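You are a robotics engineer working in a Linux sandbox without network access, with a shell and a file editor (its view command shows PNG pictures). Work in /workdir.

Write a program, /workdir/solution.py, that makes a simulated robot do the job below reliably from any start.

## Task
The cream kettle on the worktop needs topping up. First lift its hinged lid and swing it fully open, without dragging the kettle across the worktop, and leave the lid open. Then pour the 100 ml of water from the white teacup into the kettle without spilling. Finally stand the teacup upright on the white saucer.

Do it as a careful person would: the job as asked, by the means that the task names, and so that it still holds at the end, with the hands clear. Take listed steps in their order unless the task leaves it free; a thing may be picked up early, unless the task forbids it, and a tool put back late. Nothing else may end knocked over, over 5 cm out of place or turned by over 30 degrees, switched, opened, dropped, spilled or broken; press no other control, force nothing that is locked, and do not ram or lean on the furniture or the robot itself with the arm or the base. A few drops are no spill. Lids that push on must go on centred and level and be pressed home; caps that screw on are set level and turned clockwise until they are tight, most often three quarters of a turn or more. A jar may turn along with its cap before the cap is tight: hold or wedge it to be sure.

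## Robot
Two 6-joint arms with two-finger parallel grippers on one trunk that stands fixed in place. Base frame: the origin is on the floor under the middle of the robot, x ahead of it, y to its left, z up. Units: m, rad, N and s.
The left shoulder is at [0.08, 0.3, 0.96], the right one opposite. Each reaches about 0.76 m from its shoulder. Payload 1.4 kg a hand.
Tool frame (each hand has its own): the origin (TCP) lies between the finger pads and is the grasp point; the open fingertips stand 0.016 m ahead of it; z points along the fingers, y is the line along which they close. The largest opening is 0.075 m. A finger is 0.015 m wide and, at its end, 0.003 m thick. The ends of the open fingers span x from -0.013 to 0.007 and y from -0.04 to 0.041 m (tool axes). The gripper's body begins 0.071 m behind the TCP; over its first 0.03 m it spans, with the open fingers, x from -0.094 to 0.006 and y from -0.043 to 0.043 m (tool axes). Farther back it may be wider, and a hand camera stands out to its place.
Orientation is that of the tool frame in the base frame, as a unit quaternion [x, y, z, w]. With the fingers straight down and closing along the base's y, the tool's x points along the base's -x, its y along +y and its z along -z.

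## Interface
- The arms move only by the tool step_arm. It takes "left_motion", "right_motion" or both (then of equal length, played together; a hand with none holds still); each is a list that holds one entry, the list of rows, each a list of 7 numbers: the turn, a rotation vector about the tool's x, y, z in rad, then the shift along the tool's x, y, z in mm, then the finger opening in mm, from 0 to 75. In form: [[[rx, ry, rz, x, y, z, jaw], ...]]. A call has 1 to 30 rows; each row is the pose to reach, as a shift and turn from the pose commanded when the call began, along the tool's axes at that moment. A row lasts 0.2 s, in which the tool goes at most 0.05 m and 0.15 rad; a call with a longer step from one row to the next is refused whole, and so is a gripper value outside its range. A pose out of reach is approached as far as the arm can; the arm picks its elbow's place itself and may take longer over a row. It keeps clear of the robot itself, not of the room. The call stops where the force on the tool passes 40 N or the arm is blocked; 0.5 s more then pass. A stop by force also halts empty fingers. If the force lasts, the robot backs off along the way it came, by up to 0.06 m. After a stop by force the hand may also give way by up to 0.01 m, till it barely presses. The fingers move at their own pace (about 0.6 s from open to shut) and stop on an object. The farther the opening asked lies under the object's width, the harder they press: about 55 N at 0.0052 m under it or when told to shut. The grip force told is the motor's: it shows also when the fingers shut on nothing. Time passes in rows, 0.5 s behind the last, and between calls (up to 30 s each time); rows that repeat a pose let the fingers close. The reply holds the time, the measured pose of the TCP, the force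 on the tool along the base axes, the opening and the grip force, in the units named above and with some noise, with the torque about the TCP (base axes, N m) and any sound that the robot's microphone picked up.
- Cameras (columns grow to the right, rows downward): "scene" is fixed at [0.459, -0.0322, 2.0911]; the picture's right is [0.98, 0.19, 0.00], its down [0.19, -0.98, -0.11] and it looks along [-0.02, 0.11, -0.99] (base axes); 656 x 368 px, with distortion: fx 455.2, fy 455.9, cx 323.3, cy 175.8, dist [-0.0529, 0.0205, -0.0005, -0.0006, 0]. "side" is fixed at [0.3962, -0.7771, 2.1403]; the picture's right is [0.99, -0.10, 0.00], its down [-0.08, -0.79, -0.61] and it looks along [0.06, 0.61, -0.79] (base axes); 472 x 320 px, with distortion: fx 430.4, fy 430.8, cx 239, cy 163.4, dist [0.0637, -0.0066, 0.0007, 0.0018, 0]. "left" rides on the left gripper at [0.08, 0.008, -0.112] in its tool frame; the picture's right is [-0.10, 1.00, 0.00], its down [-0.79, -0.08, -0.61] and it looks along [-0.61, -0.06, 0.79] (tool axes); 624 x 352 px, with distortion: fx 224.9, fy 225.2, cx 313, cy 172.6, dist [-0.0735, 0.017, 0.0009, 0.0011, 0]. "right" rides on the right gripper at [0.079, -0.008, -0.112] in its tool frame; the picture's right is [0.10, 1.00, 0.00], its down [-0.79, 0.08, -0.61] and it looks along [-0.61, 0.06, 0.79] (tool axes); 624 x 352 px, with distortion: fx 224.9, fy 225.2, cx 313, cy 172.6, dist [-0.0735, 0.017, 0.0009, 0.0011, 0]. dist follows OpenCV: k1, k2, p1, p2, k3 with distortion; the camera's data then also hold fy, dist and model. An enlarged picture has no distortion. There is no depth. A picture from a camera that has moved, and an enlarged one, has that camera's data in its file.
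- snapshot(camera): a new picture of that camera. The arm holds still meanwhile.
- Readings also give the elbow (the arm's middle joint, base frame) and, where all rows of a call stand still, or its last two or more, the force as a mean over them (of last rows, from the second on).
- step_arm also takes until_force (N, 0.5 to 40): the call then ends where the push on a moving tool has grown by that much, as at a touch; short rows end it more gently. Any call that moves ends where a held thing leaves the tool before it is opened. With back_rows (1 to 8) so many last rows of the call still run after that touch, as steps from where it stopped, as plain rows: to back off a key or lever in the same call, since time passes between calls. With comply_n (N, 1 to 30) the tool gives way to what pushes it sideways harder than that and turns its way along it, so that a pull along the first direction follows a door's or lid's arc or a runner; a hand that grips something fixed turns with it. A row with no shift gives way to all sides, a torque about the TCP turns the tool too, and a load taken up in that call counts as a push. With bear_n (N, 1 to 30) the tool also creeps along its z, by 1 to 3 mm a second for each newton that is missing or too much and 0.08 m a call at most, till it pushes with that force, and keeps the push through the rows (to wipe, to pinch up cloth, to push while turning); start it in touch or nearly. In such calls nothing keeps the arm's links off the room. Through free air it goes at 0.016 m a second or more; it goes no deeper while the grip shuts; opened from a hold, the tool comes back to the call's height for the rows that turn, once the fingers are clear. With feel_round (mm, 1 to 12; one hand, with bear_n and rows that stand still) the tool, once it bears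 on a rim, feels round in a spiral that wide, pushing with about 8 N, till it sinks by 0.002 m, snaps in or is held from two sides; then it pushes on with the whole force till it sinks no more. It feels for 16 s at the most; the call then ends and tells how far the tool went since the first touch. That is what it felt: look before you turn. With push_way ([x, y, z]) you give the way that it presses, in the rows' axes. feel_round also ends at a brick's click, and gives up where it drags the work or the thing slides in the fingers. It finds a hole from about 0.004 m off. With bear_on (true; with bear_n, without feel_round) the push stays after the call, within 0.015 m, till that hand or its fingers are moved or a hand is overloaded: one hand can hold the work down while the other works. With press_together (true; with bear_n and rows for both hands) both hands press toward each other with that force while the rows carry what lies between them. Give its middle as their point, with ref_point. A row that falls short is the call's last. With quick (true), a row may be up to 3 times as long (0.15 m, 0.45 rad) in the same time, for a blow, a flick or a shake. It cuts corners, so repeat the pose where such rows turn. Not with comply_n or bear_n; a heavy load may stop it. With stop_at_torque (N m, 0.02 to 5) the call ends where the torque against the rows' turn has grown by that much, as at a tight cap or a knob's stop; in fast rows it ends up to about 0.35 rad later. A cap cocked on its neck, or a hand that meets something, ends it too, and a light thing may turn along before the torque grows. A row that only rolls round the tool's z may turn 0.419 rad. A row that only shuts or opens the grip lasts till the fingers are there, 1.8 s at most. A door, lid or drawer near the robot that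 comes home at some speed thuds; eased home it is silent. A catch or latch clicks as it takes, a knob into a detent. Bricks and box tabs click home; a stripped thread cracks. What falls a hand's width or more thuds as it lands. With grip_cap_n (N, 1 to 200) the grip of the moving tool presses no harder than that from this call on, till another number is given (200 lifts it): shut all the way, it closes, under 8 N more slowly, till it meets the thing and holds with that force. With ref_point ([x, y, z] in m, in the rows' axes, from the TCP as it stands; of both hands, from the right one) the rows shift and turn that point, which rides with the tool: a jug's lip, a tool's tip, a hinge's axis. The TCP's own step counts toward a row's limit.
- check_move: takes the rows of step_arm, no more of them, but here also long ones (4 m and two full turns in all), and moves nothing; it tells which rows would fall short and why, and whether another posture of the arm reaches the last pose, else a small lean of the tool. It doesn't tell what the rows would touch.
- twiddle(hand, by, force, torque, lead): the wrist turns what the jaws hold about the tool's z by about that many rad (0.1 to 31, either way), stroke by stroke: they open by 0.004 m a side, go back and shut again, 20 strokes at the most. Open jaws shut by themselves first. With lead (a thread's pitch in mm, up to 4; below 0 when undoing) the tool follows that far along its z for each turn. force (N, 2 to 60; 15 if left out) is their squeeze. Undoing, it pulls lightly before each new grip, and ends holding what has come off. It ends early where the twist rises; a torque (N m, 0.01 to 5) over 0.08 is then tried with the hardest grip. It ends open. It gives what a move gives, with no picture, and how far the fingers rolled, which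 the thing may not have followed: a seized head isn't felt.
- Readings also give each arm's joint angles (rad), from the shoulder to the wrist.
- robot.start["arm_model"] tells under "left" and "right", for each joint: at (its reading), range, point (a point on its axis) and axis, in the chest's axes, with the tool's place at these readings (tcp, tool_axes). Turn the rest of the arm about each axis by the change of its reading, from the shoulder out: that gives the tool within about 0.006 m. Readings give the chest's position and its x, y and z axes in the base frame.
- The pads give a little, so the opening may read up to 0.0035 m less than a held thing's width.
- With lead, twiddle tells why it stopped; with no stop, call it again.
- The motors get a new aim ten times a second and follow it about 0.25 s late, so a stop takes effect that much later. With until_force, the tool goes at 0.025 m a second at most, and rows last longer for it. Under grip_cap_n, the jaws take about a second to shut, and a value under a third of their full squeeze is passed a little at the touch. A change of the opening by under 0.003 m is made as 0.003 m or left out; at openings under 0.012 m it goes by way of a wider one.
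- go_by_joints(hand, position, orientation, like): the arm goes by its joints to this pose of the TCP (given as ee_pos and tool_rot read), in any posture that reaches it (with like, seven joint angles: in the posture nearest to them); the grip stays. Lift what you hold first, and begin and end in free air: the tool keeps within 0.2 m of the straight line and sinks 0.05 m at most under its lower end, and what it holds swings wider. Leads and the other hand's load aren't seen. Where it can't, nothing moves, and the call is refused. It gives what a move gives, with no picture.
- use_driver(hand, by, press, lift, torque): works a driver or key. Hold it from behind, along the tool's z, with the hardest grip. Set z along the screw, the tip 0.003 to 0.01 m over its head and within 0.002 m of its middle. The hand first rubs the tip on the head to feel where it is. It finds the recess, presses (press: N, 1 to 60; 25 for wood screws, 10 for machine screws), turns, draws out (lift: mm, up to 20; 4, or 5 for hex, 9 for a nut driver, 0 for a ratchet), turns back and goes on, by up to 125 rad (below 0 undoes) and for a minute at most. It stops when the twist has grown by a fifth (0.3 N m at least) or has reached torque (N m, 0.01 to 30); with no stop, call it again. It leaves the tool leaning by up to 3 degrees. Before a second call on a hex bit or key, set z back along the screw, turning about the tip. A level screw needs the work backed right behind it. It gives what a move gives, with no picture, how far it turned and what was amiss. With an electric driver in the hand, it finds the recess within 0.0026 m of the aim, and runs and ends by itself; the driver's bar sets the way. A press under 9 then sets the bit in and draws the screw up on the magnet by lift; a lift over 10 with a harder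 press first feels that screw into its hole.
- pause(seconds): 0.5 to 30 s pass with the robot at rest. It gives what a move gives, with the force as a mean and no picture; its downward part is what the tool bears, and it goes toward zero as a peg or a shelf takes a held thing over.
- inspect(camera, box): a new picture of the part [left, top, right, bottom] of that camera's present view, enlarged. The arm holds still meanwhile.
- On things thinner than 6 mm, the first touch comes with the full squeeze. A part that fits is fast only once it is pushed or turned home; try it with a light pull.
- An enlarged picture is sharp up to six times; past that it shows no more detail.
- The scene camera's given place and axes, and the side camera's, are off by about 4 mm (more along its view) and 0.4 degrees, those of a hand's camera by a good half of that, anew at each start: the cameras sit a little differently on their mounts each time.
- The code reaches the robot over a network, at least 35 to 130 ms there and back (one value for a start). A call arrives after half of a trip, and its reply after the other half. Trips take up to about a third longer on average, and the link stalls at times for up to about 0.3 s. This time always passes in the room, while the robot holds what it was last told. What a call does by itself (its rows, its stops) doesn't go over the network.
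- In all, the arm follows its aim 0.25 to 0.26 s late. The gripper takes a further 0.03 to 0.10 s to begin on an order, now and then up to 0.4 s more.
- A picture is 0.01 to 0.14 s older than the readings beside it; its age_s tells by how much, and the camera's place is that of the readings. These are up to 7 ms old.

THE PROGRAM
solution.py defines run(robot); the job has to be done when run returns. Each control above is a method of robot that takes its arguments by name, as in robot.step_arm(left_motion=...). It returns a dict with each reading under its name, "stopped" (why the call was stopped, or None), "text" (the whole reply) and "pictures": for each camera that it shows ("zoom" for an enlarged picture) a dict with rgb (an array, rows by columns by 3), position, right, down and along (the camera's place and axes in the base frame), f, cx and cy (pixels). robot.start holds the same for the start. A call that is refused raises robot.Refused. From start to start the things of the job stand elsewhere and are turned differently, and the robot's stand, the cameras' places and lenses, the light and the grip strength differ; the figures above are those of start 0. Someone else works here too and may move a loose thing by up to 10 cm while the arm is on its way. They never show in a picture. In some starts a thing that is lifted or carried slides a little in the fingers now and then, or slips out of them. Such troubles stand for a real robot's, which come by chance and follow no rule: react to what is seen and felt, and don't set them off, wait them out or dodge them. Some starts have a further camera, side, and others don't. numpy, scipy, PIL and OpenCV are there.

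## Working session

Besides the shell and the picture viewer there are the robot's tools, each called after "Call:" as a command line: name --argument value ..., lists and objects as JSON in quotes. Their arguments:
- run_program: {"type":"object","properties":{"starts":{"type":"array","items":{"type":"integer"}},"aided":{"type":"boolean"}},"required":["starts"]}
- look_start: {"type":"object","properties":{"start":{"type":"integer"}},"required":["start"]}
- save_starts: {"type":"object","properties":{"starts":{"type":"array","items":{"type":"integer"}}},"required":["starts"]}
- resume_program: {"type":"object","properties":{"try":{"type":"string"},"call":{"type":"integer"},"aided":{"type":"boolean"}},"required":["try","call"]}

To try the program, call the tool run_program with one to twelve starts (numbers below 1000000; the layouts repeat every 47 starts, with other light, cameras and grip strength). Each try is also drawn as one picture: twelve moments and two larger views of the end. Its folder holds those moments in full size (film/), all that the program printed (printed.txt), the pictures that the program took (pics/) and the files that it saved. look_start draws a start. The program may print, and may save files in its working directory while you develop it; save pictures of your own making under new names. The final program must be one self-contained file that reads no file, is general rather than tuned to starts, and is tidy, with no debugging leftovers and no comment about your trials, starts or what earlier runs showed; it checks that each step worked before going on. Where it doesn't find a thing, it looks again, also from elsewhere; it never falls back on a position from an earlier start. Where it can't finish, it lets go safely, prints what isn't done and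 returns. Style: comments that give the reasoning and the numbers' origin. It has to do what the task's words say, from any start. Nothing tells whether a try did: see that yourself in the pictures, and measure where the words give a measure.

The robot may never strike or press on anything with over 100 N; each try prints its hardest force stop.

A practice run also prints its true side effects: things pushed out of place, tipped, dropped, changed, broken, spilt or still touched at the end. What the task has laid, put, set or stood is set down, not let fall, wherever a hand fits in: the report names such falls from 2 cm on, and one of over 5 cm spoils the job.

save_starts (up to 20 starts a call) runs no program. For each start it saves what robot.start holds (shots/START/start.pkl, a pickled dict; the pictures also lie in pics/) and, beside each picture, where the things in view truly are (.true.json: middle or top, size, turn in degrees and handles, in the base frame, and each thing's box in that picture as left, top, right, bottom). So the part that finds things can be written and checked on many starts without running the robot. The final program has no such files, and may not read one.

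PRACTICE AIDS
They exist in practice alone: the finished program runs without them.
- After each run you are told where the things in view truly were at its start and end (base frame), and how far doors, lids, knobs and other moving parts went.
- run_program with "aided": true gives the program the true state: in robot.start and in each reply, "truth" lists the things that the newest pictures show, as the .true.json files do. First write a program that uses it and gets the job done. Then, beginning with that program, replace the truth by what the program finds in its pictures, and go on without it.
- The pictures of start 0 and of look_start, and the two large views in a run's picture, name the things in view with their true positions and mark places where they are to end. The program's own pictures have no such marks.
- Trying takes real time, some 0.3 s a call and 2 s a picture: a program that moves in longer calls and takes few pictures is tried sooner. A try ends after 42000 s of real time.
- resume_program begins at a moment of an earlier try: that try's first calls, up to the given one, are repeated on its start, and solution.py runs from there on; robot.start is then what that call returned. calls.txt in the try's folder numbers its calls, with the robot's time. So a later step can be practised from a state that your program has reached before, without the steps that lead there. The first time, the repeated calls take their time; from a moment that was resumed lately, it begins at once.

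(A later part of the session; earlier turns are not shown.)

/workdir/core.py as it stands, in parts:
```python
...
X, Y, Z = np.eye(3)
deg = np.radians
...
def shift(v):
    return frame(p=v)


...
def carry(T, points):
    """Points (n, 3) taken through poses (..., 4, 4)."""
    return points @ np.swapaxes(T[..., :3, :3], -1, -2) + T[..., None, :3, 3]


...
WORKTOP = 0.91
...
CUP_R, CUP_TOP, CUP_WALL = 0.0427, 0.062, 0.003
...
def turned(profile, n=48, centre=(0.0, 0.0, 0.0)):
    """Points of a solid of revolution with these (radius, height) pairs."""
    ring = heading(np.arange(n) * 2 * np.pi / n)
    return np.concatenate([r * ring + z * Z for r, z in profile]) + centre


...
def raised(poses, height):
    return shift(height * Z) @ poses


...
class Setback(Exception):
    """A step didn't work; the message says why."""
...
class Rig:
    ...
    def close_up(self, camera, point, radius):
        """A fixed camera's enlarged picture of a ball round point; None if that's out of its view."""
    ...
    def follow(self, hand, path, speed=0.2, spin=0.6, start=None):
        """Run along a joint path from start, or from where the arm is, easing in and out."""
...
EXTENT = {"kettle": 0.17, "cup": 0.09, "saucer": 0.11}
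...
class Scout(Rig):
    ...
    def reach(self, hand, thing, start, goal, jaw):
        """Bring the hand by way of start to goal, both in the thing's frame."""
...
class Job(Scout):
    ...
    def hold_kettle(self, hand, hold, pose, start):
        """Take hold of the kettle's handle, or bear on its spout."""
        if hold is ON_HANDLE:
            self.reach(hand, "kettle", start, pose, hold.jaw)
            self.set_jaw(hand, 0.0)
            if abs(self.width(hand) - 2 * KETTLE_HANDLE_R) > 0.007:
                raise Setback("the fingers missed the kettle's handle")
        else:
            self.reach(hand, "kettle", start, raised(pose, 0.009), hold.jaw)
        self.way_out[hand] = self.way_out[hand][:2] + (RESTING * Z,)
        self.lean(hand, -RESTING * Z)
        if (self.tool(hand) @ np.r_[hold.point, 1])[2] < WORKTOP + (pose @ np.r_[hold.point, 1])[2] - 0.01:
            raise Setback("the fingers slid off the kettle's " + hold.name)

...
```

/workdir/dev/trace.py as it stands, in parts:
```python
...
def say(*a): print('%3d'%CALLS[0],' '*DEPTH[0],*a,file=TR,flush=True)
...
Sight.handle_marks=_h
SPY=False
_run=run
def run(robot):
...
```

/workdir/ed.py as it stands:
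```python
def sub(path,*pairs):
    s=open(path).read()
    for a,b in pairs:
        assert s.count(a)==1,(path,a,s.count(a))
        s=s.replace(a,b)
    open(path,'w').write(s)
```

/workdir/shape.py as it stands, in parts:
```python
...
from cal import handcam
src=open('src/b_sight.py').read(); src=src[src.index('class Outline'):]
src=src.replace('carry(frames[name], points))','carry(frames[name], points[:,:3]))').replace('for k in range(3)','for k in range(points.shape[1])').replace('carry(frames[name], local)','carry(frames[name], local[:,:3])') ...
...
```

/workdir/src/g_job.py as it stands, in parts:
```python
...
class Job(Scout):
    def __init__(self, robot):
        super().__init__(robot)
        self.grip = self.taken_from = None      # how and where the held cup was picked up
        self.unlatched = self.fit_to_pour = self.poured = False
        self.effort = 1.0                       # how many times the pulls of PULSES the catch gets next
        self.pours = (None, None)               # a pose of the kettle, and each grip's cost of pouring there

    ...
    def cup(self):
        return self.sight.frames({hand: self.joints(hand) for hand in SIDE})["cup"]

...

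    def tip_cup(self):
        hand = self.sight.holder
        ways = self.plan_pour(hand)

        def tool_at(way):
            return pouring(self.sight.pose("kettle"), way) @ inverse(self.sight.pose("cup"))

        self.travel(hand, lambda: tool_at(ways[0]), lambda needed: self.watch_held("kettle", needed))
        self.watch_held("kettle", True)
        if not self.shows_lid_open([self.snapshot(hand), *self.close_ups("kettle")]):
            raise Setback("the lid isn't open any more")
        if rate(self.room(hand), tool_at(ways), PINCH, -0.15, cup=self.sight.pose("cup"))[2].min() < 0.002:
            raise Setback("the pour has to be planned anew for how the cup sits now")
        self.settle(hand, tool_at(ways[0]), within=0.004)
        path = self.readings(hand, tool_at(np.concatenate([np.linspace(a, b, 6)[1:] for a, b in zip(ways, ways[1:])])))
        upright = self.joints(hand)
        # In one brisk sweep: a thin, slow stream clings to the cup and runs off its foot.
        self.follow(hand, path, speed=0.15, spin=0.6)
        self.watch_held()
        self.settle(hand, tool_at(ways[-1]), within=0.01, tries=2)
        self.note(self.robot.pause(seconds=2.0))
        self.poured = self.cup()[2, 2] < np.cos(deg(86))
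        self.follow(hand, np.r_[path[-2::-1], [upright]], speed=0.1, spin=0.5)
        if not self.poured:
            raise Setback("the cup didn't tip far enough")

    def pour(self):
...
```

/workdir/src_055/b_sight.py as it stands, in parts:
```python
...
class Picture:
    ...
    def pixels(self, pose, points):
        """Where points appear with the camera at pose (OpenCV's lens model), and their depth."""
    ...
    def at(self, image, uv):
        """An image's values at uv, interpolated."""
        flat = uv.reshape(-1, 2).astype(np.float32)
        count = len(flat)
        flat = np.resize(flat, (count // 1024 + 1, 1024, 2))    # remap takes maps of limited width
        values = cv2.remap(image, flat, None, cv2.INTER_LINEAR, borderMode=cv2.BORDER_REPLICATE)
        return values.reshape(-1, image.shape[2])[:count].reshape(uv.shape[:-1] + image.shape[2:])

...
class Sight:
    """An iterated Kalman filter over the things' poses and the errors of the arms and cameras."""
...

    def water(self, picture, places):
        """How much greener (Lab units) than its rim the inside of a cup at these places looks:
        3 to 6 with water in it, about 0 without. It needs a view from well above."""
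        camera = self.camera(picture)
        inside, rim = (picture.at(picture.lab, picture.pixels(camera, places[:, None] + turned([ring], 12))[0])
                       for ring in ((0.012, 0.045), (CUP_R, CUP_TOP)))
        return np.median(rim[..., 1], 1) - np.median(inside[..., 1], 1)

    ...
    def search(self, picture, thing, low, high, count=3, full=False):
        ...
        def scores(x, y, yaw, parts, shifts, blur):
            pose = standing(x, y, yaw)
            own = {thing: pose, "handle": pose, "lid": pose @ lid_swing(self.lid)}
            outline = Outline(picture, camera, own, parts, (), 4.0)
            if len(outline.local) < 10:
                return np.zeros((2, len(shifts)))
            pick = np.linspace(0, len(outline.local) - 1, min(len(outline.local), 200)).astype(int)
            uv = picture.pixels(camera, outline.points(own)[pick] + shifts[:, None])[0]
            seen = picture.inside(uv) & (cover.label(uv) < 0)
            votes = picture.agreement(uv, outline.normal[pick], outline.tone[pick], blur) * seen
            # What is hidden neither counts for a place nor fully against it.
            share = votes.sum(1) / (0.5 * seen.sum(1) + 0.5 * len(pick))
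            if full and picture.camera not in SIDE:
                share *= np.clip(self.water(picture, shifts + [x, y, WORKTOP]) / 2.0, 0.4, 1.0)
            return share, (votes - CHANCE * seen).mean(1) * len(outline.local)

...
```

View /tmp/m.png

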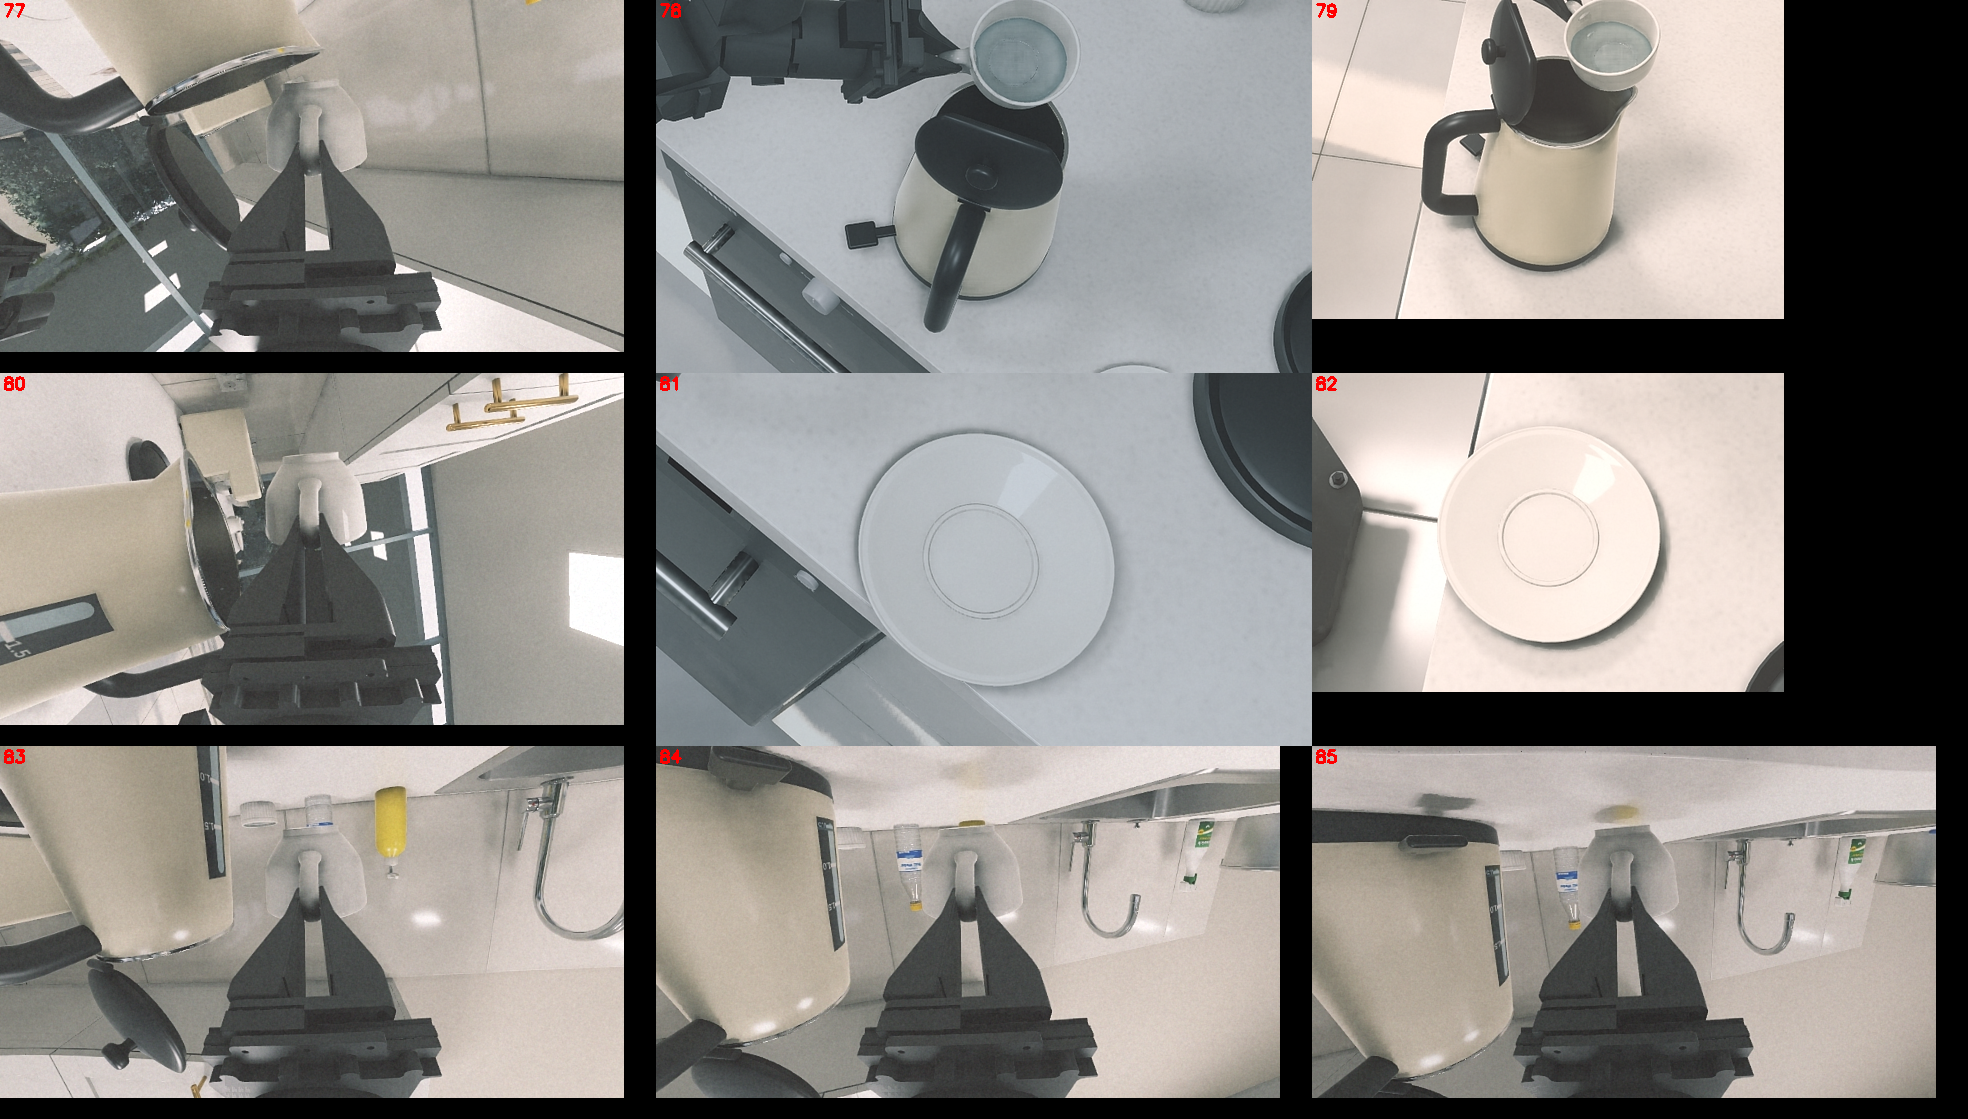

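```bash
cd /workdir && python - <<'E'
from ed import sub
sub('src/b_sight.py',
('''    def water(self, picture, places):
        """How much greener (Lab units) than its rim the inside of a cup at these places looks:
        3 to 6 with water in it, about 0 without. It needs a view from well above."""
        camera = self.camera(picture)
        inside, rim = (picture.at(picture.lab, picture.pixels(camera, places[:, None] + turned([ring], 12))[0])
''','''    def water(self, picture, cups):
        """How much greener (Lab units) than its rim the inside of a cup at these poses looks:
        2.4 to 6 with water in it, under 1.8 without. It needs a view from well above."""
        camera = self.camera(picture)
        inside, rim = (picture.at(picture.lab, picture.pixels(camera, carry(cups, turned([ring], 12)))[0])
'''),
("self.water(picture, shifts + [x, y, WORKTOP])","self.water(picture, shift(shifts) @ pose)"))
sub('src/g_job.py',
("""        self.unlatched = self.fit_to_pour = self.poured = False
""","""        self.unlatched = self.fit_to_pour = self.poured = False
        self.tips = 0                           # how often the cup was tipped far enough to run empty
"""),
("""    def tip_cup(self):
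""","""    def shows_water(self):
        picture = self.close_up("scene", carry(self.cup(), CUP_TOP * Z[None])[0], EXTENT["cup"])
        return bool(picture and self.sight.water(picture, self.cup()[None])[0] > 2.1)

    def tip_cup(self):
"""),
("""        self.poured = self.cup()[2, 2] < np.cos(deg(86))
        self.follow(hand, np.r_[path[-2::-1], [upright]], speed=0.1, spin=0.5)
        if not self.poured:
            raise Setback("the cup didn't tip far enough")
""","""        self.tips += int(self.cup()[2, 2] < np.cos(deg(86)))
        self.follow(hand, np.r_[path[-2::-1], [upright]], speed=0.1, spin=0.5)
        # What still looks green after a second full tip is a reflection.
        self.poured = self.tips > self.shows_water()
        if not self.poured:
            raise Setback("the cup isn't empty yet")
"""))
E
cat >> dev/trace.py <<'E'
_wt=Sight.water
def _wa(s,P,c):
    r=_wt(s,P,c)
    if len(c)==1: say('water',P.idx,r)
    return r
Sight.water=_wa
E
python - <<'E'
s=open('/workdir/dev/trace.py').read()
i=s.index('_wt=Sight.water'); tail=s[i:]; s=s[:i]
s=s.replace('SPY=False\n',tail+'SPY=False\n')
open('/workdir/dev/trace.py','w').write(s)
E
cat src/c_room.py src/d_l_lid_plans.py
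```

```text
# ---------------------------------------------------------------------------- clearances

def hand_balls(jaw):
    """The hand as balls (x, y, z, radius) in its tool frame; the fingers' balls come first."""
    fingers = []
    for z, back, thick in ((0.0145, -0.008, 0.003), (0.005, -0.019, 0.006), (-0.008, -0.032, 0.010),
                           (-0.026, -0.05, 0.015), (-0.043, -0.075, 0.021), (-0.055, -0.094, 0.025)):
        r = thick / 2
        for x in np.linspace(back + r, 0.006 - r, 3 if z > -0.03 else 4):
            fingers += [(x, s * (jaw / 2 + r), z, r) for s in (1, -1)]
    rail = [(x, y, -0.074, 0.014) for x in (-0.082, -0.044, -0.006) for y in (-0.032, 0.0, 0.032)]
    motors = [(-0.044, 0, z, 0.033) for z in (-0.1, -0.135, -0.166)] + [(-0.08, 0, -0.097, 0.018)]
    camera = [(0.087, 0, -0.12, 0.019)] + [(x, 0, -0.12, 0.009) for x in (0.0, 0.02, 0.04, 0.06)]
    return np.array(fingers + rail + motors + camera)


def cup_balls():
    """The cup as balls (x, y, z, radius) in its own frame."""
    wall = turned([(r - 0.003, np.clip(z, 0.003, CUP_TOP - 0.003)) for r, z in CUP_PROFILE[::2] + CUP_PROFILE[-1:]], 14)
    return np.r_[np.c_[wall, np.full(len(wall), 0.003)], np.c_[CUP_HANDLE, np.full(len(CUP_HANDLE), 0.006)]]


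CUP_BALLS = cup_balls()


def arm_balls(joints, axis):
    """Centres and radii of balls that cover the links, from what forward() gives."""
    mix = np.array([[0.5, 0.5, 0, 0], [0, 1, 0, 0], [0, 0.75, 0.25, 0], [0, 0.5, 0.5, 0], [0, 0.25, 0.75, 0],
                    [0, 0, 1, 0], [0, 0, 0, 1]])
    centres = mix @ joints
    centres[..., -1, :] += 0.05 * axis      # the last wrist motor stands out along its axis
    return centres, np.array([0.045, 0.06, 0.06, 0.052, 0.045, 0.046, 0.04])


def to_bars(points, corners):
    """Distance from points to a chain of straight bars."""
    distance = np.inf
    for a, b in zip(corners, corners[1:]):
        share = np.clip((points - a) @ (b - a) / ((b - a) @ (b - a)), 0, 1)
        distance = np.minimum(distance, np.linalg.norm(points - a - share[..., None] * (b - a), axis=-1))
    return distance


def to_corner(a, b):
    """Distance to the region where both a and b are negative."""
    return np.hypot(np.maximum(a, 0), np.maximum(b, 0)) + np.minimum(np.maximum(a, b), 0)


def to_kettle(p):
    r, z = np.hypot(p[..., 0], p[..., 1]), p[..., 2]
    wall = np.interp(z, [0.03, KETTLE_TOP], [KETTLE_FOOT_R, KETTLE_TOP_R])
    spout = to_corner(to_bars(p, np.array([[-0.045, 0, 0.16], [-0.066, 0, 0.197]])) - 0.018, z - SPOUT_TIP[2])
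    return np.minimum.reduce([to_corner(r - wall, z - KETTLE_TOP), spout,
                              to_bars(p, KETTLE_HANDLE[[0, 1, 3, 4, 6, 7]]) - KETTLE_HANDLE_R - 0.002,
                              to_bars(p, np.array([SWITCH * [0.6, 0.6, 1], SWITCH])) - 0.025])


def to_lid(p):
    r = np.hypot(p[..., 0], p[..., 1])
    top = np.interp(r, *np.array(LID_PROFILE[:0:-1]).T)
    return to_corner(np.maximum(r - LID_R, LID_FRONT - p[..., 0]), np.maximum(p[..., 2] - top, LID_UNDERSIDE - p[..., 2]))


def to_knob(p):
    p = p - KNOB
    return to_corner(np.hypot(p[..., 0], p[..., 1]) - KNOB_R, np.abs(p[..., 2] + 0.005) - KNOB_HALF - 0.005)


def to_cup(p):
    wall = np.interp(p[..., 2], *np.array(CUP_PROFILE).T[::-1])
    return to_corner(np.hypot(p[..., 0], p[..., 1]) - wall, np.maximum(p[..., 2] - CUP_TOP, -p[..., 2]))


def to_cup_handle(p):
    return to_bars(p, CUP_HANDLE[[0, 1, 2, 3, 5]]) - CUP_HANDLE_HALF_WIDTH


def to_saucer(p):
    return to_corner(np.hypot(p[..., 0], p[..., 1]) - SAUCER_R, p[..., 2] - SAUCER_TOP)


def to_hand(p, jaw):
    """The same shape as hand_balls(), with the gap between the fingers counted as solid."""
    x, y, z = p[..., 0], np.abs(p[..., 1]), p[..., 2]
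    side = np.maximum(np.maximum(x - 0.007, -0.096 - x), (1.237 * (z - 0.0145) - 0.008 - x) / 1.59)
    fingers = to_corner(np.maximum(side, np.maximum(z - 0.017, -0.088 - z)),
                        y - jaw / 2 - np.clip(0.003 + 0.317 * (0.0145 - z), 0.003, 0.026))
    rail = to_corner(np.abs(x + 0.044) - 0.052, to_corner(y - 0.046, np.abs(z + 0.074) - 0.014))
    return np.minimum.reduce([fingers, rail, to_bars(p, np.array([[-0.044, 0, -0.1], [-0.044, 0, -0.166]])) - 0.035,
                              to_bars(p, CAMERA_STALK) - 0.019])


def other(hand):
    return "left" if hand == "right" else "right"


# Where an idle arm is out of the way and out of the fixed cameras' view of the work.
PARK = {hand: solve(hand, frame(aim(0.9 * side, 0.8, 0), [0.25, 0.55 * side, 1.12]))[0] for hand, side in SIDE.items()}


class Room:
    """What one arm has to keep clear of: the fittings, the things where they stand, and the other arm,
    which is parked unless its joint readings are given."""

    # The fittings were measured in the fixed cameras' pictures, from the worktop's front edge:
    # the wall cupboard's handles begin 0.25 m behind it at a height of 1.45 m, bottles stand from
    # 0.46 m behind it, the kettle's base (23 mm high) from 0.19 m behind it on the right, and the
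    # coffee machine from 0.23 m behind it and well right of the saucer.

    def __init__(self, sight, hand, other_joints=None, other_jaw=JAW_OPEN):
        self.sight, self.hand, self.edge, self.lid = sight, hand, sight.edge, sight.lid
        tool, self.other_links, axis = sight.arm(other(hand), PARK[other(hand)] if other_joints is None else other_joints)
        self.into_other, self.other_jaw = inverse(tool), other_jaw
        self.other_motor = self.other_links[-1] + 0.05 * axis
        self.poses = {thing: sight.pose(thing) for thing in sight.base if thing != "cup" or not sight.holder}

    def distance(self, points, skip=(), lid=None):
        """Distance from points (..., n, 3) to the nearest obstacle not named in skip."""
        x, y, z = np.moveaxis(points, -1, 0)
        found = [to_corner(self.edge + 0.24 - x, 1.445 - z), self.edge + 0.46 - x,
                 np.hypot(x, y) - 0.07, to_bars(points, self.other_links) - 0.055,
                 np.linalg.norm(points - self.other_motor, axis=-1) - 0.04,
                 to_hand(carry(self.into_other, points), self.other_jaw)]
        if "worktop" not in skip:
            found.append(to_corner(self.edge - 0.015 - x, z - WORKTOP))
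        if "base" not in skip:
            found.append(to_corner(np.maximum(self.edge + 0.18 - x, y + 0.12), z - WORKTOP - 0.025))
        local = {thing: carry(inverse(pose), points) for thing, pose in self.poses.items()}
        if "kettle" in local:
            on_lid = carry(inverse(lid_swing(self.lid if lid is None else lid)), local["kettle"])
            found += [measure(p) for name, measure, p in (("kettle", to_kettle, local["kettle"]), ("lid", to_lid, on_lid),
                                                          ("knob", to_knob, on_lid)) if name not in skip]
        if "cup" in local:
            found += [measure(local["cup"]) for name, measure in (("cup", to_cup), ("cup handle", to_cup_handle))
                      if name not in skip]
        if "saucer" in local:
            found.append(to_corner(self.edge + 0.22 - x, np.maximum(y - self.poses["saucer"][1, 3] + 0.19, z - 1.2)))
            if "saucer" not in skip:
                found.append(to_saucer(local["saucer"]))
        return np.minimum.reduce(found)

    def clearance(self, q, jaw, touching=(), cup=None, resting=(), lid=None):
        """Least clearance of the arm at joint readings q (..., 6). The fingers may be at the things
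        named in touching. cup is a held cup's pose in the tool frame; it may be at those in resting."""
        tool, joints, axis = self.sight.arm(self.hand, q)
        balls = hand_balls(jaw)
        fingers = np.abs(balls[:, 1]) >= jaw / 2 + balls[:, 3] - 1e-9
        fingers &= balls[:, 2] > -0.05
        centres, radii = arm_balls(joints, axis)
        groups = [(carry(tool, balls[fingers, :3]), balls[fingers, 3], touching),
                  (np.concatenate([carry(tool, balls[~fingers, :3]), centres], -2), np.r_[balls[~fingers, 3], radii], ())]
        if cup is not None:
            groups.append((carry(tool @ cup, CUP_BALLS[:, :3]), CUP_BALLS[:, 3], resting))
        least = np.minimum.reduce([(self.distance(p, skip, lid) - r).min(-1) for p, r, skip in groups])
        # The camera on its stalk can reach the arm's own links when the wrist is folded.
        lens = carry(tool, CAMERA_STALK[1:])
        return np.minimum(least, (np.linalg.norm(centres[..., :6, :] - lens, axis=-1) - radii[:6]).min(-1) - 0.01)


def between(a, b, count):
    """Poses on the straight way from a to b."""
    share = np.linspace(0, 1, count)[:, None]
    turn = to_vector(b[:3, :3] @ a[:3, :3].T)
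    return frame(from_vector(share * turn) @ a[:3, :3], a[:3, 3] + share * (b[:3, 3] - a[:3, 3]))


def gap(a, b):
    """Distance and angle between poses."""
    cosine = ((a[..., :3, :3] * b[..., :3, :3]).sum((-1, -2)) - 1) / 2
    return np.linalg.norm(a[..., :3, 3] - b[..., :3, 3], axis=-1), np.arccos(np.clip(cosine, -1, 1))


def rate(room, poses, jaw, least_space=0.0, **how):
    """Joint readings for tool poses (..., 4, 4), the room to the arm's limits and the clearance.
    Poses with less room than least_space count as blocked."""
    q, space = room.sight.readings_for(room.hand, poses)
    clear = np.full(space.shape, -1.0)
    within = space > least_space
    if within.any():
        clear[within] = room.clearance(q[within], jaw, **how)
    return q, space, clear


TRAVEL_GAP = 0.03       # sought on the way: about twice the worst error of tracking and calibration
JOINT_ROOM = 0.04       # kept to the joints' ends, for corrections
JOINT_WEIGHTS = np.array([0.5, 0.5, 0.4, 0.22, 0.2, 0.12])     # m that the hand moves for 1 rad, roughly


def ease(room, poses, jaw, least=0.004, **how):
    """Worth of tool poses, up to 2: more than 0.4 rad and 18 mm to spare are of no further use.
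    Postures like those that have failed are worth less, so that a new try goes another way."""
    q, space, clear = rate(room, poses, jaw, JOINT_ROOM, **how)
    worth = np.minimum(space, 0.4) / 0.4 + np.minimum(clear, 0.018) / 0.018
    for hand, failed in room.sight.failed_aims:
        worth = worth - 0.4 * (hand == room.hand) * (np.abs(q - failed).max(-1) < 0.2)
    return np.where(clear > least, worth, -np.inf)


def find_route(ends, stations, line, judge):
    """The cheapest joint path between two ends, through a roadmap of stations whose legs are tried
    only when needed. line gives count steps from one station to another; judge gives their joint
    readings, room to the limits and clearance."""
    end_q, end_space, end_clear = judge(ends)

    def tolls(nodes):
        q, space, clear = judge(nodes)
        toll = 1 + 30 * np.maximum(1 - clear / TRAVEL_GAP, 0) ** 2 + 30 * np.maximum(0.2 - space, 0)
        # Only near an end that is itself tight may the way be tight, too.
        floor = (end_clear - 0.003 + 0.15 * cdist(q * JOINT_WEIGHTS, end_q * JOINT_WEIGHTS)).min(1)
        allowed = (clear > np.minimum(floor, 0.01)) & (space >= min(JOINT_ROOM, end_space.min() - 0.02))
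        return q, np.where(allowed, toll, np.inf)

    def leg(a, b, length):
        path, toll = tolls(line(a, b, int(length / 0.012) + 3))
        steps = np.linalg.norm(np.diff(path, axis=0) * JOINT_WEIGHTS, axis=1)
        return path, steps.sum() * toll.mean() + 1e-6 if steps.max() < 0.06 else np.inf

    length = np.linalg.norm(np.diff(end_q, axis=0) * JOINT_WEIGHTS)
    path, price = leg(*ends, length)
    if price < 1.3 * length + 0.02:
        return path
    nodes = np.concatenate([ends, stations[np.isfinite(tolls(stations)[1])][:600]])
    q, toll = tolls(nodes)
    lengths = cdist(q * JOINT_WEIGHTS, q * JOINT_WEIGHTS)
    prices = lengths * np.minimum(toll[:, None], toll) + 0.01
    linked = lengths.argsort(1).argsort(1) < np.where(np.arange(len(q)) < 2, 50, 14)[:, None]
    linked[0, 1] = True
    legs, found = {}, None
    for _ in range(250):
        total, before = dijkstra(np.where(linked | linked.T, prices, np.inf), indices=1, return_predecessors=True)
        if not np.isfinite(total[0]):
            break
        chain = [0]
        while chain[-1] != 1:
            chain.append(before[chain[-1]])
        untried = [pair for pair in zip(chain, chain[1:]) if pair not in legs]
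        for a, b in untried:
            path, prices[a, b] = leg(nodes[a], nodes[b], lengths[a, b])
            legs[a, b], legs[b, a], prices[b, a] = path, path[::-1], prices[a, b]
        if not untried:
            found = np.concatenate([legs[pair] for pair in zip(chain, chain[1:])])
            if linked[np.ix_(chain, chain)].all():
                break
            linked[np.ix_(chain, chain)] = True     # look for short cuts
    return found


def scatter(count):
    """Shares of the way and scales for random stations, which lie closer at the ends, where it is tight."""
    random = np.random.default_rng(1)
    share = np.clip(random.uniform(-0.35, 1.35, (count, 1)), 0, 1)
    scale = np.where((share == 0) | (share == 1), random.uniform(0.2, 1.0, (count, 1)), 1.0)
    return share, scale * random.normal(0, 1, (count, 6))


def free_route(room, start, goal, jaw):
    """Joint path of an empty hand."""
    def judge(q):
        space = np.minimum(q - JOINT_LOW, JOINT_HIGH - q).min(-1)
        return q, np.minimum(space, q[:, 2] - FOREARM_BEND - LEAST_ELBOW), room.clearance(q, jaw)

    share, noise = scatter(1200)
    stations = start + share * (goal - start) + noise * [0.25, 0.35, 0.3, 0.3, 0.25, 0.25]
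    return find_route(np.array([start, goal]), stations, np.linspace, judge)


def cup_route(room, held, start, goal):
    """Joint path that carries the cup between two poses and tilts it no more than they do."""
    def judge(cups):
        return rate(room, cups @ inverse(held), PINCH, -np.inf, cup=held)

    # The stations' headings follow the joints, since the shorter way round may be past the wrist's end.
    share, noise = scatter(2400)
    q = judge(np.array([start, goal]))[0]
    swept = forward(room.hand, q[0] + share * (q[1] - q[0]))[0] @ held
    yaws = np.arctan2(swept[:, 1, 0] - swept[:, 0, 1], swept[:, 0, 0] + swept[:, 1, 1]) + 0.35 * noise[:, 3]
    ups = unit(Z + np.maximum(1 - 2 * share, 0) * (start[:3, 2] - Z) + np.maximum(2 * share - 1, 0) * (goal[:3, 2] - Z))
    places = start[:3, 3] + share * (goal[:3, 3] - start[:3, 3]) + noise[:, :3] * [0.09, 0.09, 0.06]
    stations = frame(from_vector(np.cross(Z, ups)) @ rot(Z, yaws), places)
    return find_route(np.array([start, goal]), stations, between, judge)


# ---------------------------------------------------------------------------- choosing how to open the lid
# The lid has a catch that takes more than the kettle weighs, so one hand holds the kettle down while
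# the other frees the lid. A plain pull would wind up the soft arm and fling lid and kettle when the
# catch gives, so the fingers lie down on the lid's rim and pry the knob up from the stiff wrist.
# From there it swings easily, in a grip chosen anew, and it stays up only at
# its stop. Where the knob leaves the arm's reach on the way, the other hand pushes on from underneath.

KNOB_JAW, HANDLE_JAW = 0.045, 0.046         # 11 mm to spare on each side
KNOB_IN_HAND = np.array([-0.002, 0.0, 0.005])   # well on the pads, with the fingertips 2 mm or more over the lid
RIM_IN_HAND = np.array([0.006, 0.0, -0.05])     # where the fingers' flat sides lie on the lid's rim
PRY_TILT = deg(98.5)                            # a degree past that touch
PRY, TWIST = 27.0, 0.45                         # N and N m on the knob; the pads hold 48 N or 0.55 N m
FINGERTIP = np.array([0.003, 0.0, 0.014])
SPOUT_TOP = np.array([-0.065, 0.0, 0.1955])     # where FINGERTIP is when it bears on the middle of the spout
SWING = np.r_[deg([9, 17, 23, 30, 40, 50, 60, 71]), LID_OPEN]
STAND_OFF = 0.055


def backed(poses, distance):
    return poses @ shift([0, 0, -distance])


def raised(poses, height):
    return shift(height * Z) @ poses


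def on_knob(grip, angle):
    """Tool pose in the kettle's frame. A grip is an azimuth, the fingers' tilt to the shut lid, and
    the rate at which that tilt changes as the lid swings, the knob pivoting between the pads."""
    azimuth, tilt, pivot = np.moveaxis(np.asarray(grip), -1, 0)
    return lid_swing(angle) @ frame(aim(azimuth, tilt + pivot * angle, 0.0), KNOB) @ shift(-KNOB_IN_HAND)


def lying(grip):
    """The same grip, pivoted about the knob until the fingers lie on the lid."""
    return grip * [1, 0, 0] + [0, PRY_TILT, 0]


def pry_lever(azimuth):
    """How much nearer to the hinge than the knob the lying fingers bear on the rim."""
    return (RIM_IN_HAND - KNOB_IN_HAND)[2] * np.cos(azimuth)


def knob_ease(room, grips, angle):
    """Worth of having the hand in these grips with the lid at this angle."""
    poses, balls = on_knob(grips, angle), hand_balls(2 * KNOB_R)
    worth = ease(room, room.poses["kettle"] @ poses, KNOB_JAW, touching=("knob", "lid"), lid=angle)
    over_lid = (to_lid(carry(inverse(lid_swing(angle)) @ poses, balls[:, :3])) - balls[:, 3]).min(-1)
    return np.where(over_lid > 0.001, worth, -np.inf)


def knob_grips(room, tilts, pivots):
    """All grips with these tilts and pivots that the hand can come to, and their worth so far."""
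    grips = np.stack(grid(deg(np.arange(0, 360, 7.5)), tilts, pivots), -1)
    worth = ease(room, room.poses["kettle"] @ backed(on_knob(grips, 0.0), STAND_OFF), KNOB_JAW, lid=0.0)
    grips, worth = grips[np.isfinite(worth)], worth[np.isfinite(worth)]
    return grips, np.minimum(worth, knob_ease(room, grips, 0.0))


def steepness(grips):
    """The price of steep fingers, which hold less of the knob's rim, and of those that point upward,
    which reach up to 28 mm farther but skim the lid."""
    return 0.6 * np.maximum(deg(72) - grips[:, 1], 0) + 1.2 * np.maximum(grips[:, 1] - deg(87), 0)


# How to hold the kettle down: its name, the opening on the way, the point of contact in the tool
# frame, and in the kettle's frame the force for each newton of pull on the knob and a point on its
# line. That line meets the foot well ahead of its middle, so that the kettle stands flat before the
# catch gives and after. At the handle this takes a torque, which the pads pass on.
Hold = namedtuple("Hold", "name jaw point force through")
ON_SPOUT = Hold("spout", 0.0, FINGERTIP, np.array([0.19, 0.0, -1.1]), SPOUT_TOP)
ON_HANDLE = Hold("handle", HANDLE_JAW, -0.003 * X, -0.85 * Z, -0.05 * X)


def holding_poses():
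    """For each hold, tool poses in the kettle's frame, the poses from which they are reached, their worth."""
    azimuth, tilt, roll = grid(deg(np.arange(0, 360, 7.5)), deg([45, 55, 65, 75, 83, 92, 102]), deg([0, -35, 35, -70, 70]))
    # Fingers that point upward reach farthest; they end short of the middle and lie on the spout's rim.
    upward = np.maximum(tilt - deg(83), 0)[:, None] / deg(19)
    spots = SPOUT_TOP + upward * (0.006 * Z - 0.008 * heading(azimuth))
    spout = frame(aim(azimuth, tilt, roll), spots) @ shift(-ON_SPOUT.point)
    yield ON_SPOUT, spout, raised(backed(spout, 0.02), 0.025), 1.0 - 0.2 * np.abs(roll) - 1.5 * upward[:, 0]
    # The pads lie flat on the handle's upper bar, as near to the kettle as they can.
    azimuth, tilt, side, x = grid(deg(np.arange(90, 271, 7.5)), deg([35, 45, 55, 65, 75, 85, 97]), [1, -1], [0.088, 0.096, 0.104])
    fingers = aim(azimuth, tilt, 0.0)[..., 2]
    closing = side[:, None] * unit(np.cross(X, fingers))
    bar = np.c_[x, 0 * x, np.interp(x, *KETTLE_HANDLE[:3, ::2].T)]
    handle = frame(np.stack([np.cross(closing, fingers), closing, fingers], -1), bar) @ shift(-ON_HANDLE.point)
    yield ON_HANDLE, handle, backed(handle, STAND_OFF), 25 * (0.088 - x) - 1.5 * np.maximum(tilt - deg(75), 0)


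def plan_unlatching(sight):
    """The best pair: the hand and grip for the knob, the other hand's hold, its pose and where that begins."""
    kettle, best, plan = sight.pose("kettle"), -np.inf, None
    for hand in SIDE:
        room, holds = Room(sight, other(hand)), []
        for hold, poses, starts, worth in holding_poses():
            worth = worth + np.minimum(ease(room, kettle @ starts, hold.jaw, lid=0.0),
                                       ease(room, kettle @ poses, hold.jaw, lid=deg(6), touching=("kettle",) * (hold is ON_SPOUT)))
            keep = np.argsort(-worth)[:min(np.isfinite(worth).sum(), 150)]
            holds += [(hold, poses[keep], starts[keep], worth[keep])] * (len(keep) > 0)
        room = Room(sight, hand)
        grips, worth = knob_grips(room, deg([87, 93]), [0.0])
        for angle in (0.0, deg(9)):
            # Lifted off the lid for this test, since that touch is meant.
            prying = kettle @ raised(on_knob(lying(grips), angle), 0.008)
            worth = np.minimum(worth, ease(room, prying, KNOB_JAW, touching=("knob", "lid"), lid=angle))
        # Fingers from the hinge's side can pry, and fingers along the hinge can twist. Catches take up to 1.6 N m.
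        torque = PRY * pry_lever(grips[:, 0]) + TWIST * np.abs(np.sin(grips[:, 0]))
        worth = worth - steepness(grips) + 1.6 * np.clip(torque, -0.3, 1.2)
        for i in np.argsort(-worth):
            if worth[i] + 3.0 <= best:
                break
            stops = [backed(on_knob(grips[i], 0.0), STAND_OFF), on_knob(lying(grips[i]), 0.0), on_knob(grips[i], deg(12))]
            stops = sight.readings_for(hand, kettle @ np.array(stops))[0]
            for hold, poses, starts, alone in holds:
                both = np.min([ease(Room(sight, other(hand), q, KNOB_JAW), kettle @ poses, hold.jaw, lid=0.0,
                                    touching=("kettle",)) for q in stops], 0) + alone + worth[i] - 2.0
                if both.max() > best:
                    best, k = both.max(), both.argmax()
                    plan = (hand, grips[i], hold, poses[k], starts[k])
    return plan


def under_lid(push, angle):
    """Poses in the kettle's frame at which shut fingers just bear the lid from below. A push is the
    tool's azimuth, tilt and roll, and how far from the hinge and to the side it ends on the lid."""
    azimuth, tilt, roll, last, side = np.moveaxis(np.asarray(push), -1, 0)
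    radius = 0.085 + (last - 0.085) * np.clip(angle / LID_OPEN, 0, 1)
    lid, balls = lid_swing(angle), hand_balls(0.0)
    spot = lid @ shift(np.stack([HINGE[0] - radius, side, LID_UNDERSIDE + 0 * side], -1))
    poses = frame(aim(azimuth, tilt, roll), spot[..., :3, 3]) @ shift(-FINGERTIP)
    p = carry(inverse(lid) @ poses, balls[:, :3])
    beneath = np.maximum(np.hypot(p[..., 0], p[..., 1]) - LID_R, LID_FRONT - p[..., 0]) < balls[:, 3]
    depth = np.where(beneath, p[..., 2] + balls[:, 3] - LID_UNDERSIDE, 0.0).max(-1)
    return shift(-depth[..., None] * lid[:3, 2]) @ poses


def rated_pushes(room, start, end):
    """The pushes that can take the lid over at the angle start and on to end, best first, with their worth."""
    kettle = room.poses["kettle"]
    pushes = np.stack(grid(deg(np.arange(-82.5, 83, 7.5)), deg([65, 80, 92, 104]), deg([0, -45, 45, -80, 80]),
                           [0.08, 0.055, 0.035], [0.0, -0.025, 0.025]), -1)
    alone = Room(room.sight, room.hand)
    stages = [(alone, angle, 0.0) for angle in np.linspace(end, start, 4)]
    worth = np.full(len(pushes), np.inf)
    for where, angle, back in stages + [(room, start - deg(3), 0.0), (room, start - deg(3), STAND_OFF)]:
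        poses = under_lid(pushes, angle)
        here = ease(where, kettle @ backed(poses, back), 0.0, touching=("lid", "knob"), lid=angle)
        # The fingertip, and not an edge farther back, should do the pushing.
        tips = carry(inverse(lid_swing(angle)) @ poses, FINGERTIP[None])[:, 0]
        worth = np.minimum(worth, here - 20 * np.maximum(LID_UNDERSIDE - tips[:, 2] - 0.006, 0))
        pushes, worth = pushes[np.isfinite(worth)], worth[np.isfinite(worth)]
        if not len(pushes):
            return []
    worth += 6 * (pushes[:, 3] - 0.08) - 4 * np.abs(pushes[:, 4])
    return [(worth[i], pushes[i]) for i in np.argsort(-worth)]


def plan_pushes(room, start, relay):
    """The worth of the best way for the room's hand to go on from the angle start, and its pushes with
    the angles at which they end. In a relay it only props the lid, till the other hand is under it too."""
    if not relay:
        return next(((worth, [(push, LID_OPEN)]) for worth, push in rated_pushes(room, start, LID_OPEN)), (-np.inf, []))
    end, ways = start + deg(8), []
    # The best prop for each side of the lid is tried.
    for worth, prop in {prop[4]: (worth, prop) for worth, prop in rated_pushes(room, start, end)[::-1]}.values():
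        q = room.sight.readings_for(room.hand, room.poses["kettle"] @ under_lid(prop, end))[0]
        value, rest = plan_pushes(Room(room.sight, other(room.hand), q, 0.0), end, False)
        ways.append((min(worth, value), [(prop, end)] + rest))
    return max(ways, key=lambda way: way[0], default=(-np.inf, []))


def plan_swing(sight):
    """The best hand and grip to swing the freed lid, how far they get, and the pushes for the rest."""
    kettle, options = sight.pose("kettle"), []
    for hand in SIDE:
        room = Room(sight, hand)
        grips, worth = knob_grips(room, deg([52, 62, 72, 80, 87, 93, 98]), np.r_[np.arange(-1.2, 0.1, 0.15), 0.15, 0.35, 0.6])
        for angle in SWING:
            grips, worth = grips[np.isfinite(worth)], worth[np.isfinite(worth)]
            worth = np.minimum(worth, knob_ease(room, grips, angle))
            # Going all the way is worth most; a pivoting grip is less sure.
            total = worth + (2.5 if angle == LID_OPEN else 2.5 * min(angle, 0.7)) - steepness(grips)
            total -= 0.5 * np.abs(grips[:, 2]) * angle
            for azimuth in np.unique(grips[np.isfinite(total), 0]) if angle > deg(15) else ():
                i = np.argmax(np.where(grips[:, 0] == azimuth, total, -np.inf))
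                options.append((total[i], hand, grips[i], angle))

    best, plan = -np.inf, None
    for relay in (False, True):
        for worth, hand, grip, reach in sorted(options, key=lambda option: -option[0])[:8 if relay else 30]:
            if worth <= best:
                break
            pushes = []
            if reach < LID_OPEN:
                q = sight.readings_for(hand, kettle @ on_knob(grip, reach))[0]
                value, pushes = plan_pushes(Room(sight, other(hand), q, KNOB_JAW), reach, relay)
                worth += (value - 2.0) / 2
            if worth > best:
                best, plan = worth, (hand, grip, reach, pushes)
        if plan:
            return plan
```

```bash
cd /workdir && python - <<'E'
from ed import sub
sub('src/d_l_lid_plans.py',
("""# From there it swings easily, in a grip chosen anew, and it stays up only at
# its stop. Where the knob leaves the arm's reach on the way, the other hand pushes on from underneath.
""","""# From there it swings easily, in a grip chosen anew, and it stays up only at its stop. Where the
# knob leaves the arm's reach on the way, the other hand pushes on from underneath.
"""))
sub('src/g_job.py',
("""            self.reach(hand, "kettle", start, raised(pose, 0.009), hold.jaw)""",
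"""            # It ends clear of the spout, whatever the errors; leaning brings the fingers down on it.
            self.reach(hand, "kettle", start, raised(pose, 0.009), hold.jaw)"""))
E
sh mk.sh trace spy; awk 'length>120{print FILENAME": "FNR": "length}' src/*.py; python - <<'E'
import re,ast
s=open('/workdir/core.py').read()
t=ast.parse(s)
names=[]
for n in ast.walk(t):
    if isinstance(n,(ast.FunctionDef,ast.ClassDef)): names.append(n.name)
for n in t.body:
    if isinstance(n,ast.Assign):
        for x in ast.walk(n.targets[0]):
            if isinstance(x,ast.Name): names.append(x.id)
print([n for n in names if len(re.findall(r'\b'+n+r'\b',s))<2])
E
python -m pyflakes core.py 2>&1 | head
```

```text
src/b_sight.py: 309: 125
src/b_sight.py: 357: 124
src/c_room.py: 63: 122
src/c_room.py: 114: 122
src/c_room.py: 133: 122
src/c_room.py: 153: 122
src/d_l_lid_plans.py: 79: 123
src/d_l_lid_plans.py: 86: 130
src/d_l_lid_plans.py: 101: 131
src/d_l_lid_plans.py: 116: 122
src/d_l_lid_plans.py: 181: 126
src/g_job.py: 288: 121
['CUP_WALL']
python3.13: No module named pyflakes
```

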